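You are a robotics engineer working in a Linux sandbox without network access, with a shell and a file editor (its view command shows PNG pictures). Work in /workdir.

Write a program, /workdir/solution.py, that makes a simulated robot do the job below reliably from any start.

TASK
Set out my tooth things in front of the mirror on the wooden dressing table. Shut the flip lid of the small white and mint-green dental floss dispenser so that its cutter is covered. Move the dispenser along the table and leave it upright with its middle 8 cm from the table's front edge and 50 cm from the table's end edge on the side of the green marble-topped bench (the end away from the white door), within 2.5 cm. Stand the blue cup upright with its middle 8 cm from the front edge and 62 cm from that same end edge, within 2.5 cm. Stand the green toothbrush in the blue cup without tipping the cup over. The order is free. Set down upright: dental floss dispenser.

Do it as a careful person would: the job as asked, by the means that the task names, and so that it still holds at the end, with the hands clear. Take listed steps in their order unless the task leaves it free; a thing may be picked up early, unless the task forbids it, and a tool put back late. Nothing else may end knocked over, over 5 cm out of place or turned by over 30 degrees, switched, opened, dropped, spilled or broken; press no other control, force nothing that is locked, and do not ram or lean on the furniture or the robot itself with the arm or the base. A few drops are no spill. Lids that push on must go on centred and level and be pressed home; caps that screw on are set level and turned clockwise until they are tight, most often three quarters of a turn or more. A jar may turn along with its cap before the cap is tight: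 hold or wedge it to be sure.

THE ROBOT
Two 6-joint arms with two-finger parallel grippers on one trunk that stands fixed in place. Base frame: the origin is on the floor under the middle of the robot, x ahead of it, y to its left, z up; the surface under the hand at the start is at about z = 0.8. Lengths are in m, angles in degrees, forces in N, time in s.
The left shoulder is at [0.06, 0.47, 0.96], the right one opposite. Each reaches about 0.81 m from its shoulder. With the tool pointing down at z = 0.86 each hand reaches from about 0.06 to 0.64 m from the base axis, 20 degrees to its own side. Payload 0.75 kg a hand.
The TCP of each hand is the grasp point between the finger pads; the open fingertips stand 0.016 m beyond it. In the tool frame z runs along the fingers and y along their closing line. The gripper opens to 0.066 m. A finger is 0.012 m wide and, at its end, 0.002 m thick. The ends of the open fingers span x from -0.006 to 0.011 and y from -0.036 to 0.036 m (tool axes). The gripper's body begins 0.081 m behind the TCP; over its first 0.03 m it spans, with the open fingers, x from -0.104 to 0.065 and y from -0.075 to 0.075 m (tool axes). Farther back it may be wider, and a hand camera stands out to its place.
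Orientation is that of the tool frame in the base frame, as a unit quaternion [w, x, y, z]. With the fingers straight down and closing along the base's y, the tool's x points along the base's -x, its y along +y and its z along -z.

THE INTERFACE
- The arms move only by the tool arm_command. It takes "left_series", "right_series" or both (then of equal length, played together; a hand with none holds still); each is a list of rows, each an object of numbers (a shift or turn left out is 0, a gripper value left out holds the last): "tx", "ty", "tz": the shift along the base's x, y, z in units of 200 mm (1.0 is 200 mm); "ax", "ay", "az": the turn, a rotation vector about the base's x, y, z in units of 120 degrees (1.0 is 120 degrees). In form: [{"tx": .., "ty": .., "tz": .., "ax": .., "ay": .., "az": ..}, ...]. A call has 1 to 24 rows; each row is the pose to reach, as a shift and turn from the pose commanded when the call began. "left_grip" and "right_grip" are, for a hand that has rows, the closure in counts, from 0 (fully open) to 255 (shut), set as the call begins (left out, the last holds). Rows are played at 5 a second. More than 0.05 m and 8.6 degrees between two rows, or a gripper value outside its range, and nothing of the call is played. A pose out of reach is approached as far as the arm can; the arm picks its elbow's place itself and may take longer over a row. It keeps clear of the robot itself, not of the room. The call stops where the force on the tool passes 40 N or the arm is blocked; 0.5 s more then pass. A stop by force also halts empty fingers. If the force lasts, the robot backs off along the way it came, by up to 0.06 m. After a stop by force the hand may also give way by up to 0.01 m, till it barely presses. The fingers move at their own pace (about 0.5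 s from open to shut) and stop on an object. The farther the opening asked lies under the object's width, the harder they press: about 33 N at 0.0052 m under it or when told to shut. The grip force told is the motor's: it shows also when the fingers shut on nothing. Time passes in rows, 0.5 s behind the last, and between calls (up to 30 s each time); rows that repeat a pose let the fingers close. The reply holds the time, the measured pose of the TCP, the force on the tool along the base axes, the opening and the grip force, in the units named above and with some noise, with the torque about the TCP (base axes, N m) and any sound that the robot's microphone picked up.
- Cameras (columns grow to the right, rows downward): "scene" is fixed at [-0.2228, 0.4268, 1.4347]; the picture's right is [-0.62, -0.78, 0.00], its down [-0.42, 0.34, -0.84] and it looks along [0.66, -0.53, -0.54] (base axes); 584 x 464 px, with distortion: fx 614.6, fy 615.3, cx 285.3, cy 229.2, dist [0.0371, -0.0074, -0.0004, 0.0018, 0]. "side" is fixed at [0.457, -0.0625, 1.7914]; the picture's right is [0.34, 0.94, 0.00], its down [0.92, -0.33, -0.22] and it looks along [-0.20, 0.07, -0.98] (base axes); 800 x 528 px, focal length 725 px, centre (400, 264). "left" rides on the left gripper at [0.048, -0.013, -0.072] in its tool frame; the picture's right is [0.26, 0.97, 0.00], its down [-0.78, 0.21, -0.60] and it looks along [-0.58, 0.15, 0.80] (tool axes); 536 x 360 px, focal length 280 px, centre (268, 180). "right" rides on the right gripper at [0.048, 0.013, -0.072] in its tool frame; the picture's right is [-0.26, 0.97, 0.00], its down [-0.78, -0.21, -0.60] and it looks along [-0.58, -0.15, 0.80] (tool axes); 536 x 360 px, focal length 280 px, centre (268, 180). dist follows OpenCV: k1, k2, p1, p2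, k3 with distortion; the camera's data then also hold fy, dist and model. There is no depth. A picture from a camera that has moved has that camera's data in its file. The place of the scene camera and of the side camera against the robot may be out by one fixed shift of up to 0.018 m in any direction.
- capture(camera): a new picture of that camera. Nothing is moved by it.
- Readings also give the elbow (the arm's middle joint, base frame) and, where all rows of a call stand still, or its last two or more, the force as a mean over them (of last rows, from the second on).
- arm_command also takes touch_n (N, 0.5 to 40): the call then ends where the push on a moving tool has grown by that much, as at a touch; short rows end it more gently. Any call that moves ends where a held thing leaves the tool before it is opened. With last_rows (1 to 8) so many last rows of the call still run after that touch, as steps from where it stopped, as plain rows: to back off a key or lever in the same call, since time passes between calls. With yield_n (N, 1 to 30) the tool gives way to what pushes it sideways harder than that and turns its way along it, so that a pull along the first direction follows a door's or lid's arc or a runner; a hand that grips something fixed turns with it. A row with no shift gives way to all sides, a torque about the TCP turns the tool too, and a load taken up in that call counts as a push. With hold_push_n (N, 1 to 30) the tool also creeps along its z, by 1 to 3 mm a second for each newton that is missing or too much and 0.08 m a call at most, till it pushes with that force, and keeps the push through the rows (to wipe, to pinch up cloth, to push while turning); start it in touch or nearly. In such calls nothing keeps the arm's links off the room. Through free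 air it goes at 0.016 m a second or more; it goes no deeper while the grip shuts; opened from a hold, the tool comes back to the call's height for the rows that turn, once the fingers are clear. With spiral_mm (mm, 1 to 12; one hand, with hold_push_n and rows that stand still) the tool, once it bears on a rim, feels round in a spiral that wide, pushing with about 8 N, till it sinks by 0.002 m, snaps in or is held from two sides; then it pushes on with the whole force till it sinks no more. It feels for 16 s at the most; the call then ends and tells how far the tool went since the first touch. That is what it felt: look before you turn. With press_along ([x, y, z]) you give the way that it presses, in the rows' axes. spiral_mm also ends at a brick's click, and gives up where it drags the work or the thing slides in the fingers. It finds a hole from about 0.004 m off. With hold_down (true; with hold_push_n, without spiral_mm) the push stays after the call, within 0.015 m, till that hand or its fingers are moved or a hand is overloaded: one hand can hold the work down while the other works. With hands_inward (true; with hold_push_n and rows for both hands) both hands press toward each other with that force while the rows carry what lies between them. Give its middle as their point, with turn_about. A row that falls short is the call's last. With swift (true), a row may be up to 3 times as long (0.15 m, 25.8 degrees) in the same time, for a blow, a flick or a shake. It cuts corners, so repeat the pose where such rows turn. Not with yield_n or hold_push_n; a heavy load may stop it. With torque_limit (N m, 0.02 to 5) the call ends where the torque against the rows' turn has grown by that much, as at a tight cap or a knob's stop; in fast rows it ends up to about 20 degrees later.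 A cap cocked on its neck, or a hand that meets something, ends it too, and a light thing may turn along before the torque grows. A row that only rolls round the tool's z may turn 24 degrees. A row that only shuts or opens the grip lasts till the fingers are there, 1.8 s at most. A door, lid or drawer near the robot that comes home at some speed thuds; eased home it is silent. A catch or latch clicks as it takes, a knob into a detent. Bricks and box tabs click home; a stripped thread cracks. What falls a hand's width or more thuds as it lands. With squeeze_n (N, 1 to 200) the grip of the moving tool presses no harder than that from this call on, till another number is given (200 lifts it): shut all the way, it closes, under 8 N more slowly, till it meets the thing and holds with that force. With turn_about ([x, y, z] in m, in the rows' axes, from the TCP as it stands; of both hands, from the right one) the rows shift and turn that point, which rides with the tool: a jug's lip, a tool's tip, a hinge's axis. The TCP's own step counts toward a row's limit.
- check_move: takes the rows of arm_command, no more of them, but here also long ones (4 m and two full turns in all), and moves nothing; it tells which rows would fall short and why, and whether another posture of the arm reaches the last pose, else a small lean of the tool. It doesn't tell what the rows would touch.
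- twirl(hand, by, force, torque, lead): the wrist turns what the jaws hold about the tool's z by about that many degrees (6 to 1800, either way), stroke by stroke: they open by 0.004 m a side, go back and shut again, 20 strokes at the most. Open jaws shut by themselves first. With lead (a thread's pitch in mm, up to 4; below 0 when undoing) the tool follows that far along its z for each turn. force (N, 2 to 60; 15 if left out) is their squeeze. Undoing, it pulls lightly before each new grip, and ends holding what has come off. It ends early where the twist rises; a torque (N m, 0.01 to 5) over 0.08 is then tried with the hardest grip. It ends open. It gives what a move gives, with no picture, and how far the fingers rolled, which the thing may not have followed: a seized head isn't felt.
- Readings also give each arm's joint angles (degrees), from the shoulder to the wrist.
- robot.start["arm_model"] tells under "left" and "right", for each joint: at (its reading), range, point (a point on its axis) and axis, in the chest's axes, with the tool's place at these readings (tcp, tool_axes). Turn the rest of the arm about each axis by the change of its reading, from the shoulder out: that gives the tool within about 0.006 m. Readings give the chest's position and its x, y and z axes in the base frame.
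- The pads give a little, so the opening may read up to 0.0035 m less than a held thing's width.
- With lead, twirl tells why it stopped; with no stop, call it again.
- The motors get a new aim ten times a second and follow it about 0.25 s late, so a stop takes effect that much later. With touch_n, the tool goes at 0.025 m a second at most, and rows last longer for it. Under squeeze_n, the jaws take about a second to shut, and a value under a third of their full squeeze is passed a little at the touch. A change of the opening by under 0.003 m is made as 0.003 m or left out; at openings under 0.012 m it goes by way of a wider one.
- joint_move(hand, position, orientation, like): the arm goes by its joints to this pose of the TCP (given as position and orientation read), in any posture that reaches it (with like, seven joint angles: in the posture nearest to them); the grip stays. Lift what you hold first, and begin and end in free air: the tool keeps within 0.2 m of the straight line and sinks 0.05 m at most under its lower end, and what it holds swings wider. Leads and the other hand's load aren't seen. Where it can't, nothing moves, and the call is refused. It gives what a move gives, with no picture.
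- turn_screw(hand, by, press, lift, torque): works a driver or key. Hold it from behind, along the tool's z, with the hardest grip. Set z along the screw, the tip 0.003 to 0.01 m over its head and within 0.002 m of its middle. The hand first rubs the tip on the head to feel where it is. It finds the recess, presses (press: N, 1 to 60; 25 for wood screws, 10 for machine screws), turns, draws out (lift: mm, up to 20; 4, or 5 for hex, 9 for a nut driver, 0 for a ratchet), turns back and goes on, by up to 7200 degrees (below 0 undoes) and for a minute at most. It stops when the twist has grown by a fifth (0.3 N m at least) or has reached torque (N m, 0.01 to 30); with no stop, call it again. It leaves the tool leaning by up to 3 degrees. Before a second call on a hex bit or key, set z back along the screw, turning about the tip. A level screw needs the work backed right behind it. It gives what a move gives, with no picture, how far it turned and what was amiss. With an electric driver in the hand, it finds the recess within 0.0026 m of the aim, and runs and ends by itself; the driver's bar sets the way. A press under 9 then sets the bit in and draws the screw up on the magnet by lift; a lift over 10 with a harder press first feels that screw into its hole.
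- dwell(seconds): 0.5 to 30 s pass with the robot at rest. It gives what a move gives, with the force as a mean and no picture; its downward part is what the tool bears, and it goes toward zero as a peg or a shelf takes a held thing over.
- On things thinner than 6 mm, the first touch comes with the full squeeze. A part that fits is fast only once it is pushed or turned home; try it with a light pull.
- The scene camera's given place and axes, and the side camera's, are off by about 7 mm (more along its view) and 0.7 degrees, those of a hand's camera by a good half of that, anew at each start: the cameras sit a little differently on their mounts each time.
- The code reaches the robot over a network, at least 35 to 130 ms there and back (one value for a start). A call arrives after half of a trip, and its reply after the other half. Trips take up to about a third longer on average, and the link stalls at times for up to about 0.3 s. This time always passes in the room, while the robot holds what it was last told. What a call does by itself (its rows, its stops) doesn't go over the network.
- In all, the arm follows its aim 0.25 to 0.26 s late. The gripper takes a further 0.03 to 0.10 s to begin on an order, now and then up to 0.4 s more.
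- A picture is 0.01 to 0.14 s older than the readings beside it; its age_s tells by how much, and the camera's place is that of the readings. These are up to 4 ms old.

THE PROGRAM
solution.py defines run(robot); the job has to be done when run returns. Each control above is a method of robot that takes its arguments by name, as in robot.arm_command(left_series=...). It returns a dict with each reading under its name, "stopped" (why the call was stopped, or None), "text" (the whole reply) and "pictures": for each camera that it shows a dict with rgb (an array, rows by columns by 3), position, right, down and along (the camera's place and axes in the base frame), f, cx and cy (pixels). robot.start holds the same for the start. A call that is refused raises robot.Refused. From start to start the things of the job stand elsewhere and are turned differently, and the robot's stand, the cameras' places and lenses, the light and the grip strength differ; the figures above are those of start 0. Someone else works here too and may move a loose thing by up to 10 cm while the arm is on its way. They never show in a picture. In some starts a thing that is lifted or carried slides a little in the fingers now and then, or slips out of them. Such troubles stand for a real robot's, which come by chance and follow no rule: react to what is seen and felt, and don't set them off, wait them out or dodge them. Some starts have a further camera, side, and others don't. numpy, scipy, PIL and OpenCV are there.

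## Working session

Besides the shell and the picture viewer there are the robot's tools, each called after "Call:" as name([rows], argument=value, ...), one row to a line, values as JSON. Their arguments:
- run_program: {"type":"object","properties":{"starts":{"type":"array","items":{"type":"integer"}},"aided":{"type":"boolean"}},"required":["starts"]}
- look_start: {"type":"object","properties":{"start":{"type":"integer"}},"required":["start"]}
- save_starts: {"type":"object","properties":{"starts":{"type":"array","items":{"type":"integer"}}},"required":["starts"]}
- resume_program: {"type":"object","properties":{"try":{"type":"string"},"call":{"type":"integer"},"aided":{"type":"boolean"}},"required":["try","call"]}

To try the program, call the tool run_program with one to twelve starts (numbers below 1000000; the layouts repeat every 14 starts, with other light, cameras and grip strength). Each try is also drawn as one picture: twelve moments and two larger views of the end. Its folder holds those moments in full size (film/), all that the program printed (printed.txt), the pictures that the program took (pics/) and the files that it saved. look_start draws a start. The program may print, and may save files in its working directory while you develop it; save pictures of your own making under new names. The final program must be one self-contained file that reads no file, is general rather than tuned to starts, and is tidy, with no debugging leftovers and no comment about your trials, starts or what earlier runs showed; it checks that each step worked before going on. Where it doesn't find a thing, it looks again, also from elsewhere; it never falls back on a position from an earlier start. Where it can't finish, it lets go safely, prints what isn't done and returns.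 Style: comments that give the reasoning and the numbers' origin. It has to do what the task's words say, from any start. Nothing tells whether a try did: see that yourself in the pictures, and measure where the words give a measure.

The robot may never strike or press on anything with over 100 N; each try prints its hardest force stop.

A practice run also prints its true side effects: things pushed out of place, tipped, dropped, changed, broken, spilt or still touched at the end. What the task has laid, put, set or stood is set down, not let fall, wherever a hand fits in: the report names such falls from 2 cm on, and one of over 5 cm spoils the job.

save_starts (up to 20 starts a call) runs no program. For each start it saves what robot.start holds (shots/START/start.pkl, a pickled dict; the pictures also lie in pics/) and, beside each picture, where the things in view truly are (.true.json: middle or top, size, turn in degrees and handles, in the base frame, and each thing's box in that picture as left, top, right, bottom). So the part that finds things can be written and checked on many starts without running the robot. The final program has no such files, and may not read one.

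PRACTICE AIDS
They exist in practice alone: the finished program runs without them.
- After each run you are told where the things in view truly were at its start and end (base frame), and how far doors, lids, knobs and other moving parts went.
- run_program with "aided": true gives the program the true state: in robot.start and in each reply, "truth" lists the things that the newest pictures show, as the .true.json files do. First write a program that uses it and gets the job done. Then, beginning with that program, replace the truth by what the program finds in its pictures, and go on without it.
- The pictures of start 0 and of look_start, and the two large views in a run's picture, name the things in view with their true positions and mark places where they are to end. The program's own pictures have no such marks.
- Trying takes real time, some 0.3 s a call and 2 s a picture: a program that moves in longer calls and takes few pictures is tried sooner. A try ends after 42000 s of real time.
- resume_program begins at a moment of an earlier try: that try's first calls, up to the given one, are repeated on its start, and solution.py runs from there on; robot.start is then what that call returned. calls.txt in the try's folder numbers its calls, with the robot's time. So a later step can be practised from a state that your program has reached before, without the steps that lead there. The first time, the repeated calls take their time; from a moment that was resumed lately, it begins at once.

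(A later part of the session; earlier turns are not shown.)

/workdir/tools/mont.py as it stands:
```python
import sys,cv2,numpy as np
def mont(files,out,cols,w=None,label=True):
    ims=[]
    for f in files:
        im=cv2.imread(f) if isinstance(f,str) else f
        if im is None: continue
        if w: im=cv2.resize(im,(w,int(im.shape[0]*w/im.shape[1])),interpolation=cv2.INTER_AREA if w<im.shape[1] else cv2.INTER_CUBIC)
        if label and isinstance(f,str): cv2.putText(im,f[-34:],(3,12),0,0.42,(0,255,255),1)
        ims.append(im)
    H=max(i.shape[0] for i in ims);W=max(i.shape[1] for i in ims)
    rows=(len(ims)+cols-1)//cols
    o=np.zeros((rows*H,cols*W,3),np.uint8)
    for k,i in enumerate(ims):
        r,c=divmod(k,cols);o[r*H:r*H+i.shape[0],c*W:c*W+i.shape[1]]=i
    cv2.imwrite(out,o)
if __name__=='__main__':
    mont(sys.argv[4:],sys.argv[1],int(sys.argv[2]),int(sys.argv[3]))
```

Call:
run_program(starts=[0], aided=true)

```text
start 0: the program ran to its end; ended at 29 s after 36 calls; force stops 0; side effects: none; picture: runs/002_start0/film.png
truly, at the start (base frame, m): dental floss box lid middle [0.367, 0.019, 0.842], turned to 110.0 degrees (shut 0.0, open 130.0); dental floss box middle [0.382, 0.012, 0.818], turned 66.0 degrees; dressing table top [0.362, -0.06, 0.8], turned -90.0 degrees; rinse cup middle [0.378, -0.079, 0.843], turned -162.0 degrees; toothbrush middle [0.43, 0.141, 0.808], turned 100.0 degrees; curling iron switch middle [0.396, -0.23, 0.841], slid to 0.0 (shut 0.0, open 0.022); mirror face middle [0.623, 0.1, 1.035], turned to 0.0 degrees (shut 0.0, open 40.0); hair wax jar lid middle [0.4, 0.382, 0.843], turned -91.0 degrees; curling iron middle [0.513, -0.23, 0.821], turned 0.0 degrees; hair wax jar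 middle [0.4, 0.382, 0.823], turned -91.0 degrees; nail polish bottle cap middle [0.574, -0.078, 0.855], turned -85.0 degrees; nail polish bottle cap middle [0.574, -0.042, 0.855], turned -82.0 degrees; lighted mirror dial middle [0.586, 0.1, 0.835], turned to 0.0 degrees (shut 0.0, open 120.0); curling iron clamp middle [0.546, -0.23, 0.844], turned to -0.0 degrees (shut 0.0, open 25.0); nail polish bottle middle [0.574, -0.078, 0.825], turned -85.0 degrees; nail polish bottle middle [0.574, -0.042, 0.825], turned -82.0 degrees
truly, at the end (base frame, m): dental floss box lid middle [0.367, 0.019, 0.842], turned to 110.0 degrees (shut 0.0, open 130.0); dental floss box middle [0.382, 0.012, 0.818], turned 66.0 degrees; dressing table top [0.362, -0.06, 0.8], turned -90.0 degrees; rinse cup middle [0.378, -0.079, 0.843], turned -162.0 degrees; toothbrush middle [0.43, 0.141, 0.808], turned 100.0 degrees; nail polish bottle cap middle [0.574, -0.042, 0.855], turned -82.0 degrees; center dresser drawer middle [0.454, -0.06, 0.702], slid to 0.0 (shut 0.0, open 0.328); nail polish bottle middle [0.574, -0.042, 0.825], turned -82.0 degrees; nail polish bottle cap middle [0.574, -0.078, 0.855], turned -85.0 degrees; nail polish bottle middle [0.574, -0.078, 0.825], turned -85.0 degrees; lighted mirror dial middle [0.586, 0.1, 0.835], turned to 0.0 degrees (shut 0.0, open 120.0); nail polish bottle cap middle [0.61, -0.043, 0.855], turned -94.0 degrees; nail polish bottle middle [0.61, -0.043, 0.825], turned -94.0 degrees; hair wax jar lid middle [0.4, 0.382, 0.843], turned -91.0 degrees; curling iron switch middle [0.396, -0.23, 0.841], slid to 0.0 (shut 0.0, open 0.022); nail polish bottle cap middle [0.61, -0.078, 0.855], turned -81.0 degrees
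truly, parts that move: dental floss box lid turns from 0 (shut) to 130 (open) degrees: 110 at the start, 110 to 110 on the way, 110 at the end; curling iron switch slides from 0 (shut) to 22 (open) mm: 0 at the start, 0 to 0 on the way, 0 at the end; mirror face turns from 0 (shut) to 40 (open) degrees: 0 at the start, 0 to 0 on the way, 0 at the end; lighted mirror dial turns from 0 (shut) to 120 (open) degrees: 0 at the start, 0 to 0 on the way, 0 at the end; curling iron clamp turns from 0 (shut) to 25 (open) degrees: -0 at the start, -0 to -0 on the way, -0 at the end; claw hair clip jaw turns from 0 (shut) to 38 (open) degrees: -0 at the start, -0 to -0 on the way, -0 at the end; heated roller set switch slides from 0 (shut) to 16 (open) mm: 0 at the start, 0 to 0 on the way, 0 at the end; eye shadow compact lid turns from 0 (shut) to 115 (open) degrees: -0 at the start, -0 to -0 on the way, -0 at the end

right move [0.352 0.012 0.958] err mm [-3.1 -7.5 -1.6] deg [-0.1  0.2  0.1] None t 11.1 F [-16.8, -26.9, -8.3] q [58.6, 46.4, 0.0, 37.4, 0.1, 96.4, 58.4] []
right move [0.352 0.012 0.958] err mm [ 2.6  1.7 -0.1] deg [ 0.3 -0.2  0.2] None t 12.0 F [-17.0, -28.6, -8.6] q [58.7, 50.9, 0.0, 28.6, 0.1, 100.2, 58.5] []
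right move [0.352 0.012 0.958] err mm [ 0.4  1.7 -0.5] deg [-0.1  0.  -0.3] None t 12.7 F [-11.1, -19.6, -5.3] q [58.8, 51.1, 0.0, 28.3, 0.0, 100.8, 59.2] []
right move [0.362 0.012 0.908] err mm [-3.1  2.4  2.5] deg [-0.  -0.2  0.6] None t 13.9 F [5.7, 9.3, 6.0] q [58.4, 50.4, 0.0, 38.7, -0.2, 90.9, 81.7] []
right move [0.362 0.012 0.908] err mm [-1.3 -0.7 -6. ] deg [-0.6  0.  -0.2] None t 14.7 F [9.3, 14.0, 3.3] q [58.1, 50.3, 0.0, 40.4, -0.2, 89.8, 82.3] []
right move [0.362 0.012 0.908] err mm [-0.3 -1.8 -5. ] deg [-0.5  0.2 -0.2] None t 15.4 F [-0.9, -0.6, -1.5] q [57.9, 50.4, 0.0, 40.1, 0.0, 90.1, 82.1] []
right move [0.382 0.012 0.878] err mm [0.2 0.3 8.4] deg [ 0.4 -0.2 -0.2] None t 16.2 F [-19.0, -26.6, -2.1] q [56.2, 54.2, 0.0, 36.0, 0.1, 89.3, 80.5] []
right move [0.382 0.012 0.878] err mm [1.1 1.  2.9] deg [ 0.4 -0.2  0.3] None t 17.0 F [-7.8, -12.2, 2.4] q [56.2, 54.9, 0.0, 35.7, 0.2, 89.0, 79.9] []
right move [0.382 0.012 0.878] err mm [ 1.1  0.8 -0.5] deg [0.1 0.1 0.1] None t 17.7 F [-14.5, -20.3, -1.2] q [56.2, 55.5, 0.0, 35.2, 0.2, 89.2, 80.1] []
right move [0.382 0.012 0.918] err mm [ 0.5  0.  -1.5] deg [-0.1  0.1 -0. ] None t 18.7 F [-17.3, -25.9, -4.4] q [56.1, 56.5, 0.0, 25.7, 0.2, 97.9, 80.2] []
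right move [0.382 0.012 0.898] err mm [ -1.7  -2.  -20.5] deg [-1.8  2.7 -0.2] None t 21.6 F [14.7, 20.9, -1.5] q [54.6, 38.6, 0.0, 68.7, 5.9, 56.3, -13.6] []
right move [0.382 0.012 0.898] err mm [ 3.3 -0.5  0.5] deg [-0.  -0.1 -0.1] None t 22.4 F [16.0, 20.1, -0.2] q [54.6, 36.1, 0.0, 69.6, 4.7, 54.7, -13.5] []
right move [0.382 0.012 0.908] err mm [-2.7 -0.3  8.8] deg [-0.3  3.7  1. ] None t 25.4 F [-9.6, -10.6, -5.5] q [54.0, 36.1, 0.0, 65.7, 8.0, 61.2, -105.2] []
right move [0.382 0.012 0.908] err mm [ 1.3  1.5 -1.3] deg [-0.2  0.2  0.7] None t 26.1 F [12.3, 15.7, 1.7] q [54.8, 36.0, 0.0, 68.1, 4.8, 56.7, -103.9] []
right move [0.382 0.012 0.878] err mm [-0.6 -1.6 11.6] deg [ 1.3 -1.  -0.1] None t 27.1 F [-13.1, -20.7, -2.0] q [55.6, 41.8, 0.0, 59.6, 1.8, 67.2, -100.9] []
right move [0.382 0.012 0.878] err mm [ 0.1 -0.5 -0.6] deg [-0.3 -0.   0. ] None t 27.9 F [-14.7, -22.1, -2.9] q [55.7, 44.1, 0.0, 57.4, 1.7, 68.8, -100.9] []
```

```bash
cd /workdir; ls -R runs/002_start0 | head -70; head -c 5000 runs/002_start0/printed.txt; head -5 runs/002_start0/calls.txt
```

```text
runs/002_start0:
calls.txt
film
film.png
log.pkl
pics
printed.txt
solution.py

runs/002_start0/film:
00_0s.png
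01_5s.png
02_5s.png
03_11s.png
04_16s.png
05_16s.png
06_22s.png
07_22s.png
08_27s.png
09_28s.png
10_28s.png
11_29s.png

runs/002_start0/pics:
000_left.json
000_left.png
000_right.json
000_right.png
000_scene.json
000_scene.png
000_side.json
000_side.png
003_left.json
003_left.png
007_left.json
007_left.png
010_left.json
010_left.png
016_right.json
016_right.png
020_right.json
020_right.png
025_right.json
025_right.png
030_right.json
030_right.png
033_right.json
033_right.png
037_right.json
037_right.png
038_side.json
038_side.png
039_scene.json
039_scene.png
041_right.json
041_right.png
/workdir/runs/002_start0 True ['Refused', 'start']
<class 'list'> [{'name': 'dental floss box lid', 'centre': [0.367, 0.019, 0.842], 'handles': [[0.364, 0.02, 0.85]], 'moves': 'turns', 'axis': [-0.41, -0.91, 0.0], 'pivot': [0.375, 0.015, 0.836], 'now': 110.0, 'shut_open': [0.0, 130.0]}, {'name': 'dental floss box', 'centre': [0.382, 0.012, 0.818], 'size': [0.04, 0
left move [0.3  0.4  1.05] err mm [ 1.3 -1.4  0.5] deg [-0.1  0.8 -0.1] None t 2.2 F [9.2, -3.1, 6.0] q [16.2, -19.8, 0.0, 112.1, 0.4, 88.4, 16.0] []
left move [0.3  0.4  1.05] err mm [-0.6  2.   0.1] deg [-0.5  0.1  0.1] None t 2.9 F [10.4, -2.4, 5.7] q [15.6, -20.8, 0.0, 113.0, 0.4, 87.8, 15.6] []
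t: 2.9
left_position: [0.2994, 0.402, 1.0501]
left_orientation: [-0.001, -0.001, 1.0, -0.004]
left_ft_force: [10.4, -2.4, 5.7]
left_wrist_torque: [0.0, 0.48, 0.06]
left_finger_gap: 0.066
left_finger_force: 0.1
left_joint angles: [15.6, -20.8, 0.0, 113.0, 0.4, 87.8, 15.6]
left_elbow: [0.011, 0.4841, 1.262]
right_position: [0.267, -0.1131, 1.1013]
right_orientation: [-0.003, -0.001, 1.0, -0.006]
right_ft_force: [-2.8, -7.2, -5.8]
right_wrist_torque: [0.29, -0.04, 0.04]
right_finger_gap: 0.066
right_finger_force: 0.1
right_joint angles: [59.9, 12.1, 0.0, 66.3, -0.1, 102.3, 59.8]
right_elbow: [0.1209, -0.3649, 1.2409]
left joints allow a turn about the tool's z of: [190.0, -160.0]
chest position: [0.0001, 0.0001, 0.9601]
chest axes: [[1.0, 0.0, 0.0], [0.0, 1.0, 0.0], [0.0, 0.0, 1.0]]
{'stopped': <class 'NoneType'>, 'text': <class 'str'>, 't': <class 'float'>, 'left_position': <class 'list'>, 'left_orientation': <class 'list'>, 'left_ft_force': <class 'list'>, 'left_wrist_torque': <class 'list'>, 'left_finger_gap': <class 'float'>, 'left_finger_force': <class 'float'>, 'left_joint angles': <class 'list'>, 'left_elbow': <class 'list'>, 'right_position': <class 'list'>, 'right_orientation': <class 'list'>, 'right_ft_force': <class 'list'>, 'right_wrist_torque': <class 'list'>, 'right_finger_gap': <class 'float'>, 'right_finger_force': <class 'float'>, 'right_joint angles': <class 'list'>, 'right_elbow': <class 'list'>, "left joints allow a turn about the tool's z of": <class 'list'>, 'chest position': <class 'list'>, 'chest axes': <class 'list'>, 'truth': <class 'list'>, 'pictures': <class 'dict'>}
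taken
{'stopped': <class 'NoneType'>, 'text': <class 'str'>, 'taken': <class 'str'>, 'truth': <class 'list'>, 'pictures': <class 'dict'>}
left move [0.28 0.55 1.02] err mm [-1.9  0.4  7.1] deg [ 0.7 -1.2 -0.8] None t 4.7 F [1.5, -0.6, 6.5] q [-20.0, -24.6, 0.0, 120.5, -0.3, 82.8, 24.2] []
left move [0.28 0.55 1.02] err mm [-0.9  1.8 -0.3] deg [0.2 0.1 0.5] None t 5.5 F [-1.0, -0.5, 4.1] q [-20.3, -23.2, 0.0, 120.8, -0.2, 82.4, 25.2] []
left move [0.28 0.62 0.95] err mm [-0.6 -4.5 -3. ] deg [0.  0.2 0.5] None t 6.7 F [-9.0, -6.4, -3.1] q [-35.9, -0.2, 0.0, 115.0, 3.1, 85.2, 8.7] []
left move [0.28 0.62 0.95] err mm [ 1.3  0.8 -0.9] deg [-0.3 -0.   0.1] None t 7.4 F [-9.0, -7.6, -2.8] q [-36.5, 0.5, 0.0, 113.7, 3.1, 85.8, 7.6] []
left move [0.25 0.4  1.05] err mm [ 3.   2.7 -4.5] deg [0.2 1.4 0. ] None t 9.4 F [1.9, 0.2, -8.5] q [19.0, -28.5, 0.0, 119.8, 0.2, 90.2, 19.0] []
right move [0.352 0.012 0.958] err mm [-3.1 -7.5 -1.6] deg [-0.1  0.2  0.1] None t 11.1 F [-16.8, -26.9, -8.3] q [58.6, 46.4, 0.0, 37.4, 0.1, 96.4, 58.4] []
right move [0.352 0.012 0.958] err mm [ 2.6  1.7 -0.1] deg [ 0.3 -0.2  0.2] None t 12.0 F [-17.0, -28.6, -8.6] q [58.7, 50.9, 0.0, 28.6, 0.1, 100.2, 58.5] []
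right move [0.352 0.012 0.958] err mm [ 0.4  1.7 -0.5] deg [-0.1  0.  -0.3] None t 12.7 F [-11.1, -19.6, -5.3] q [58.8, 51.1, 0.0, 28.3, 0.0, 100.8, 59.2] []
right move [0.362 0.012 0.908] err mm [-3.1  2.4  2.5] deg [-0.  -0.2  0.6] None t 13.9 F [5.7, 9.3, 6.0] q [58.4, 50.4, 0.0, 38.7, -0.2, 90.9, 81.7] []
right move [0.362 0.012 0.908] err mm [-1.3 -0.7 -6. ] deg [-0.6  0.  -0.2] None t 14.7 F [9.3, 14.0, 3.3] q [58.1, 50.3, 0.0, 40.4, -0.2, 89.8, 82.3] []
right move [0.362 0.012 0.908] err mm [-0.3 -1.8 -5. ] deg [-0.5  0.2 -0.2] None t 15.4 F [-0.9, -0.6, -1.5] q [57.9, 50.4, 0.0, 40.1, 0.0, 90.1, 82.1] []
right move [0.382 0.012 0.878] err mm [0.2 0.3 8.4] deg [ 0.4 -0.2 -0.2] None t 16.2 F [-19.0, -26.6, -2.1] q [56.2, 54.2, 0.0, 36.0, 0.1, 89.3, 80.5] []
right move [0.382 0.012 0.878] err mm [1.1 1.  2.9] deg [ 0.4 -0.2  0.3] None t 17.0 F [-7.8, -12.2, 2.4] q [56.2, 54.9, 0.0, 35.7, 0.2, 89.0, 79.9] []
right move [0.382 0.012 0.878] err mm [ 1.1  0.8 -0.5] deg [0.1 0.1 0.1] None t 17.7 F [-14.5, -20.3, -1.2] q [56.2, 55.5, 0.0, 35.2, 0.2, 89.2, 80.1] []
right move [0.382 0.012 0.918] err mm [ 0.5  0.  -1.5] deg [-0.1  0.1 -0. ] None t 18.7 F [-17.3, -25.9, -4.4] q [56.1, 56.5, 0.0, 25.7, 0.2, 97.9, 80.2] []
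right move [0.382 0.012 0.898] err mm [ -1.7  -2.  -20.5] deg [-1.8  2.7 -0.2] None t 21.6 F [14.7, 20.9, -1.5] q [54.6, 38.6, 0.0, 68.7, 5.9, 56.3, -13.6] []
right move [0.382 0.012 0.898] err mm [ 3.3 -0.5  0.5] deg [-0.  -0.1 -0.1] None t 22.4 F [16.0, 20.1, -0.2] q [54.6,1 2.2 s arm_command
2 2.9 s arm_command
3 3.0 s capture
4 4.7 s arm_command
5 5.5 s arm_command
```

```bash
cd /workdir; python3 tools/mont.py view/a.png 3 640 runs/002_start0/pics/0{03,07,10,16,20,25,30,33,37,38,39,41}*.png
```

```text
(no output)
```

View /workdir/view/a.png

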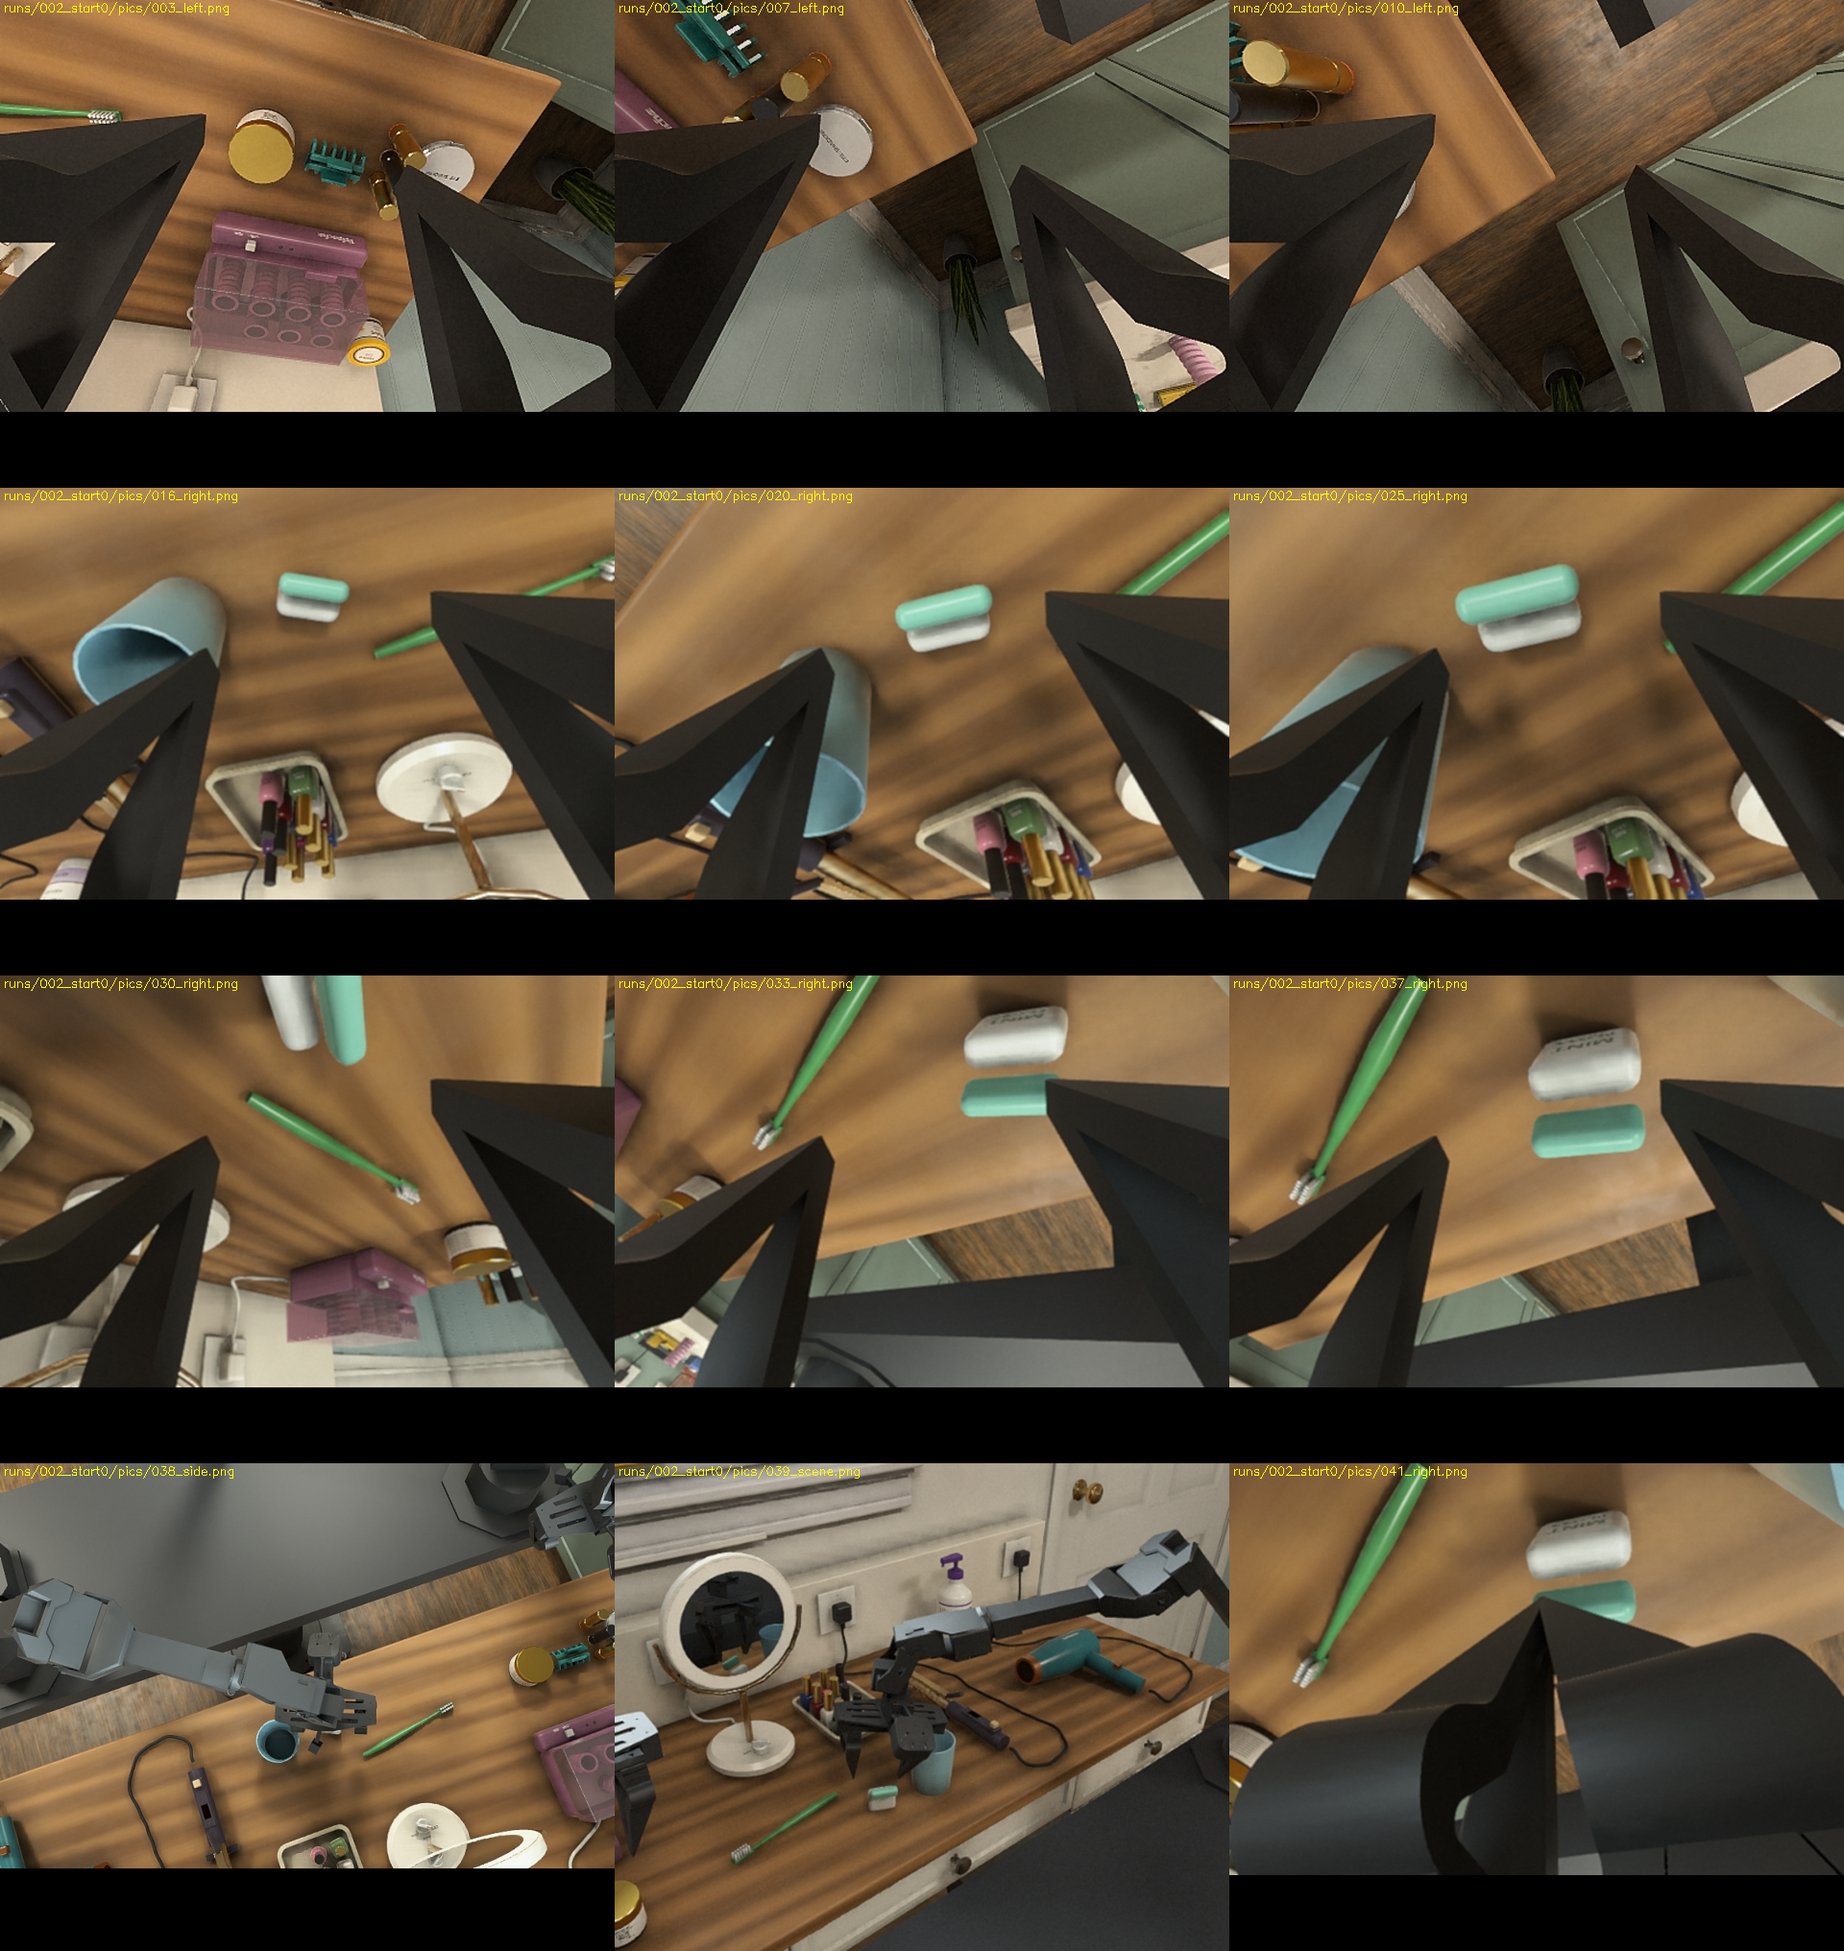

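Call:
save_starts(starts=[20,21,22,23,24,25,26,27,28,29,30,31,32,33,34,35,36,37,38,39])

```text
shots/20: start.pkl, pics/000_scene.true.json, pics/000_right.true.json, pics/000_left.true.json, pics/000_side.true.json
shots/21: start.pkl, pics/000_scene.true.json, pics/000_right.true.json, pics/000_left.true.json, pics/000_side.true.json
shots/22: start.pkl, pics/000_scene.true.json, pics/000_right.true.json, pics/000_left.true.json, pics/000_side.true.json
shots/23: start.pkl, pics/000_scene.true.json, pics/000_right.true.json, pics/000_left.true.json, pics/000_side.true.json
shots/24: start.pkl, pics/000_scene.true.json, pics/000_right.true.json, pics/000_left.true.json, pics/000_side.true.json
shots/25: start.pkl, pics/000_scene.true.json, pics/000_right.true.json, pics/000_left.true.json, pics/000_side.true.json
shots/26: start.pkl, pics/000_scene.true.json, pics/000_right.true.json, pics/000_left.true.json, pics/000_side.true.json
shots/27: start.pkl, pics/000_scene.true.json, pics/000_right.true.json, pics/000_left.true.json, pics/000_side.true.json
shots/28: start.pkl, pics/000_scene.true.json, pics/000_right.true.json, pics/000_left.true.json, pics/000_side.true.json
shots/29: start.pkl, pics/000_scene.true.json, pics/000_right.true.json, pics/000_left.true.json, pics/000_side.true.json
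shots/30: start.pkl, pics/000_scene.true.json, pics/000_right.true.json, pics/000_left.true.json, pics/000_side.true.json
shots/31: start.pkl, pics/000_scene.true.json, pics/000_right.true.json, pics/000_left.true.json, pics/000_side.true.json
shots/32: start.pkl, pics/000_scene.true.json, pics/000_right.true.json, pics/000_left.true.json, pics/000_side.true.json
shots/33: start.pkl, pics/000_scene.true.json, pics/000_right.true.json, pics/000_left.true.json, pics/000_side.true.json
shots/34: start.pkl, pics/000_scene.true.json, pics/000_right.true.json, pics/000_left.true.json, pics/000_side.true.json
shots/35: start.pkl, pics/000_scene.true.json, pics/000_right.true.json, pics/000_left.true.json, pics/000_side.true.json
shots/36: start.pkl, pics/000_scene.true.json, pics/000_right.true.json, pics/000_left.true.json, pics/000_side.true.json
shots/37: start.pkl, pics/000_scene.true.json, pics/000_right.true.json, pics/000_left.true.json, pics/000_side.true.json
shots/38: start.pkl, pics/000_scene.true.json, pics/000_right.true.json, pics/000_left.true.json, pics/000_side.true.json
shots/39: start.pkl, pics/000_scene.true.json, pics/000_right.true.json, pics/000_left.true.json, pics/000_side.true.json
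```

Call:
save_starts(starts=[40,41,42,43,44,45,46,47,48,49,50,51,52,53,54,55,56,57,58,59])

```text
shots/40: start.pkl, pics/000_scene.true.json, pics/000_right.true.json, pics/000_left.true.json, pics/000_side.true.json
shots/41: start.pkl, pics/000_scene.true.json, pics/000_right.true.json, pics/000_left.true.json, pics/000_side.true.json
shots/42: start.pkl, pics/000_scene.true.json, pics/000_right.true.json, pics/000_left.true.json, pics/000_side.true.json
shots/43: start.pkl, pics/000_scene.true.json, pics/000_right.true.json, pics/000_left.true.json, pics/000_side.true.json
shots/44: start.pkl, pics/000_scene.true.json, pics/000_right.true.json, pics/000_left.true.json, pics/000_side.true.json
shots/45: start.pkl, pics/000_scene.true.json, pics/000_right.true.json, pics/000_left.true.json, pics/000_side.true.json
shots/46: start.pkl, pics/000_scene.true.json, pics/000_right.true.json, pics/000_left.true.json, pics/000_side.true.json
shots/47: start.pkl, pics/000_scene.true.json, pics/000_right.true.json, pics/000_left.true.json, pics/000_side.true.json
shots/48: start.pkl, pics/000_scene.true.json, pics/000_right.true.json, pics/000_left.true.json, pics/000_side.true.json
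shots/49: start.pkl, pics/000_scene.true.json, pics/000_right.true.json, pics/000_left.true.json, pics/000_side.true.json
shots/50: start.pkl, pics/000_scene.true.json, pics/000_right.true.json, pics/000_left.true.json, pics/000_side.true.json
shots/51: start.pkl, pics/000_scene.true.json, pics/000_right.true.json, pics/000_left.true.json, pics/000_side.true.json
shots/52: start.pkl, pics/000_scene.true.json, pics/000_right.true.json, pics/000_left.true.json, pics/000_side.true.json
shots/53: start.pkl, pics/000_scene.true.json, pics/000_right.true.json, pics/000_left.true.json, pics/000_side.true.json
shots/54: start.pkl, pics/000_scene.true.json, pics/000_right.true.json, pics/000_left.true.json, pics/000_side.true.json
shots/55: start.pkl, pics/000_scene.true.json, pics/000_right.true.json, pics/000_left.true.json, pics/000_side.true.json
shots/56: start.pkl, pics/000_scene.true.json, pics/000_right.true.json, pics/000_left.true.json, pics/000_side.true.json
shots/57: start.pkl, pics/000_scene.true.json, pics/000_right.true.json, pics/000_left.true.json, pics/000_side.true.json
shots/58: start.pkl, pics/000_scene.true.json, pics/000_right.true.json, pics/000_left.true.json, pics/000_side.true.json
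shots/59: start.pkl, pics/000_scene.true.json, pics/000_right.true.json, pics/000_left.true.json, pics/000_side.true.json
```

```bash
cd /workdir; cat > tools/crops.py <<'E'
import json,pickle,numpy as np,cv2,sys
sys.path.insert(0,'tools')
from mont import mont
for name,out,pad in [('dental floss box','view/a.png',22),('rinse cup','view/b.png',48)]:
  ims=[]
  for s in range(0,60,2):
    for c in ['scene','side','right']:
        im=cv2.imread(f'shots/{s}/pics/000_{c}.png')
        T=[t for t in json.load(open(f'shots/{s}/pics/000_{c}.true.json'))['things'] if t['name']==name and 'box' in t]
        if not T: ims.append(np.zeros((120,120,3),np.uint8)); continue
        b=T[0]['box']; cx,cy=(b[0]+b[2])/2,(b[1]+b[3])/2
        p=pad*(1.5 if c=='right' else 1)
        cr=cv2.getRectSubPix(im,(int(2*p),int(2*p)),(cx,cy))
        cr=cv2.resize(cr,(120,120),interpolation=cv2.INTER_CUBIC); cv2.putText(cr,f'{s}{c[:2]}',(2,10),0,0.35,(0,255,255),1)
        ims.append(cr)
  mont(ims,out,15)
E
python3 tools/crops.py; python3 -c "
import cv2,numpy as np
cv2.imwrite('view/a.png',np.vstack([cv2.imread('view/a.png'),cv2.imread('view/b.png')]))"
```

```text
(no output)
```

View /workdir/view/a.png

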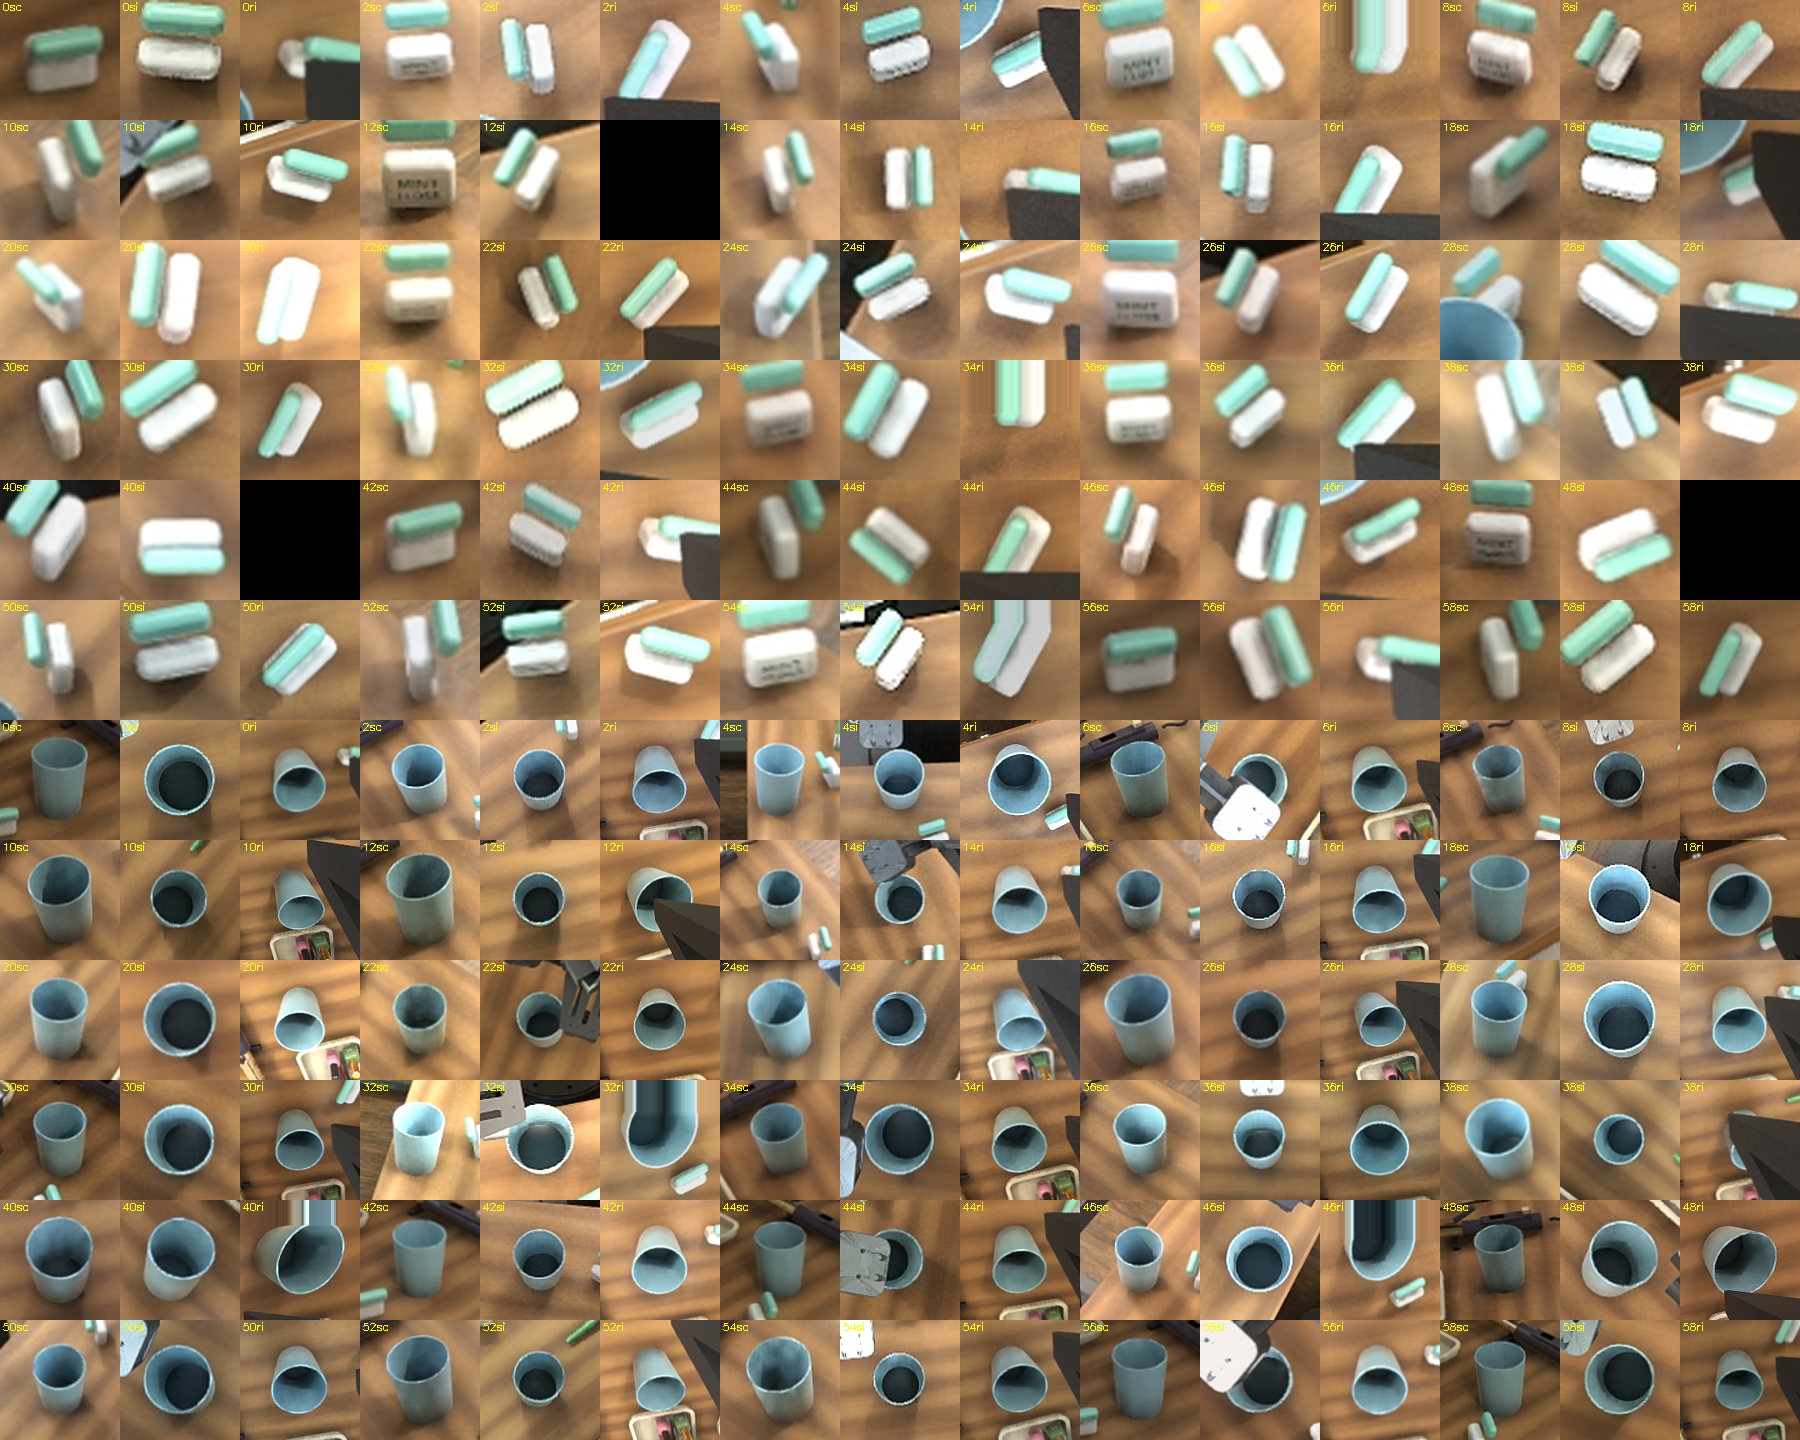

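```bash
cd /workdir; cat > tools/fing.py <<'E'
import json,pickle,numpy as np,cv2,sys
sys.path.insert(0,'tools')
from mont import mont
from scipy.spatial.transform import Rotation as Rot
np.set_printoptions(precision=4,suppress=True,linewidth=200)
ims=[]
for s in [0,1,20]:
  st=pickle.load(open(f'shots/{s}/start.pkl','rb'))
  for h in ['left','right']:
    p=st['pictures'][h];q=st[h+'_orientation'];R=Rot.from_quat([*q[1:],q[0]]).as_matrix();t=np.array(st[h+'_position'])
    C=np.array([p['right'],p['down'],p['along']])@R; c=R.T@(p['position']-t)
    print(s,h,c,C.ravel())
    im=cv2.resize(p['rgb'][:,:,::-1],None,fx=1.8,fy=1.8,interpolation=cv2.INTER_CUBIC)
    im=(255*(im/255.)**0.55).astype(np.uint8)
    for y in(-.033,.033,-.036,.036):
      for x in(-.006,.006,.011):
        for z in (0.016,0,-0.02):
          v=C@(np.array([x,y,z])-c);u=(v[:2]/v[2]*p['f']+[p['cx'],p['cy']])*1.8
          cv2.circle(im,(int(u[0]),int(u[1])),2,(0,0,255) if x<0 else (0,255,0) if x<.01 else (255,0,0),-1)
    ims.append(im)
mont(ims,'view/a.png',2)
E
python3 tools/fing.py
```

```text
0 left [ 0.0481 -0.0128 -0.0718] [ 0.2585  0.966   0.0005 -0.7742  0.2074 -0.5979 -0.5778  0.1541  0.8016]
0 right [ 0.0482  0.0129 -0.0727] [-0.2547  0.967   0.0005 -0.7743 -0.2036 -0.5993 -0.5794 -0.153   0.8006]
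1 left [ 0.0481 -0.0132 -0.072 ] [ 0.2561  0.9666 -0.0005 -0.7766  0.2054 -0.5956 -0.5755  0.1528  0.8034]
1 right [ 0.0481  0.0127 -0.0729] [-0.2549  0.967   0.     -0.7768 -0.2048 -0.5956 -0.5758 -0.1519  0.8034]
20 left [ 0.0479 -0.0126 -0.072 ] [ 0.2566  0.9665  0.0011 -0.7746  0.2064 -0.5979 -0.578   0.1526  0.8016]
20 right [ 0.048   0.0133 -0.073 ] [-0.2553  0.9668  0.0014 -0.7747 -0.2037 -0.5985 -0.5784 -0.1539  0.801 ]
```

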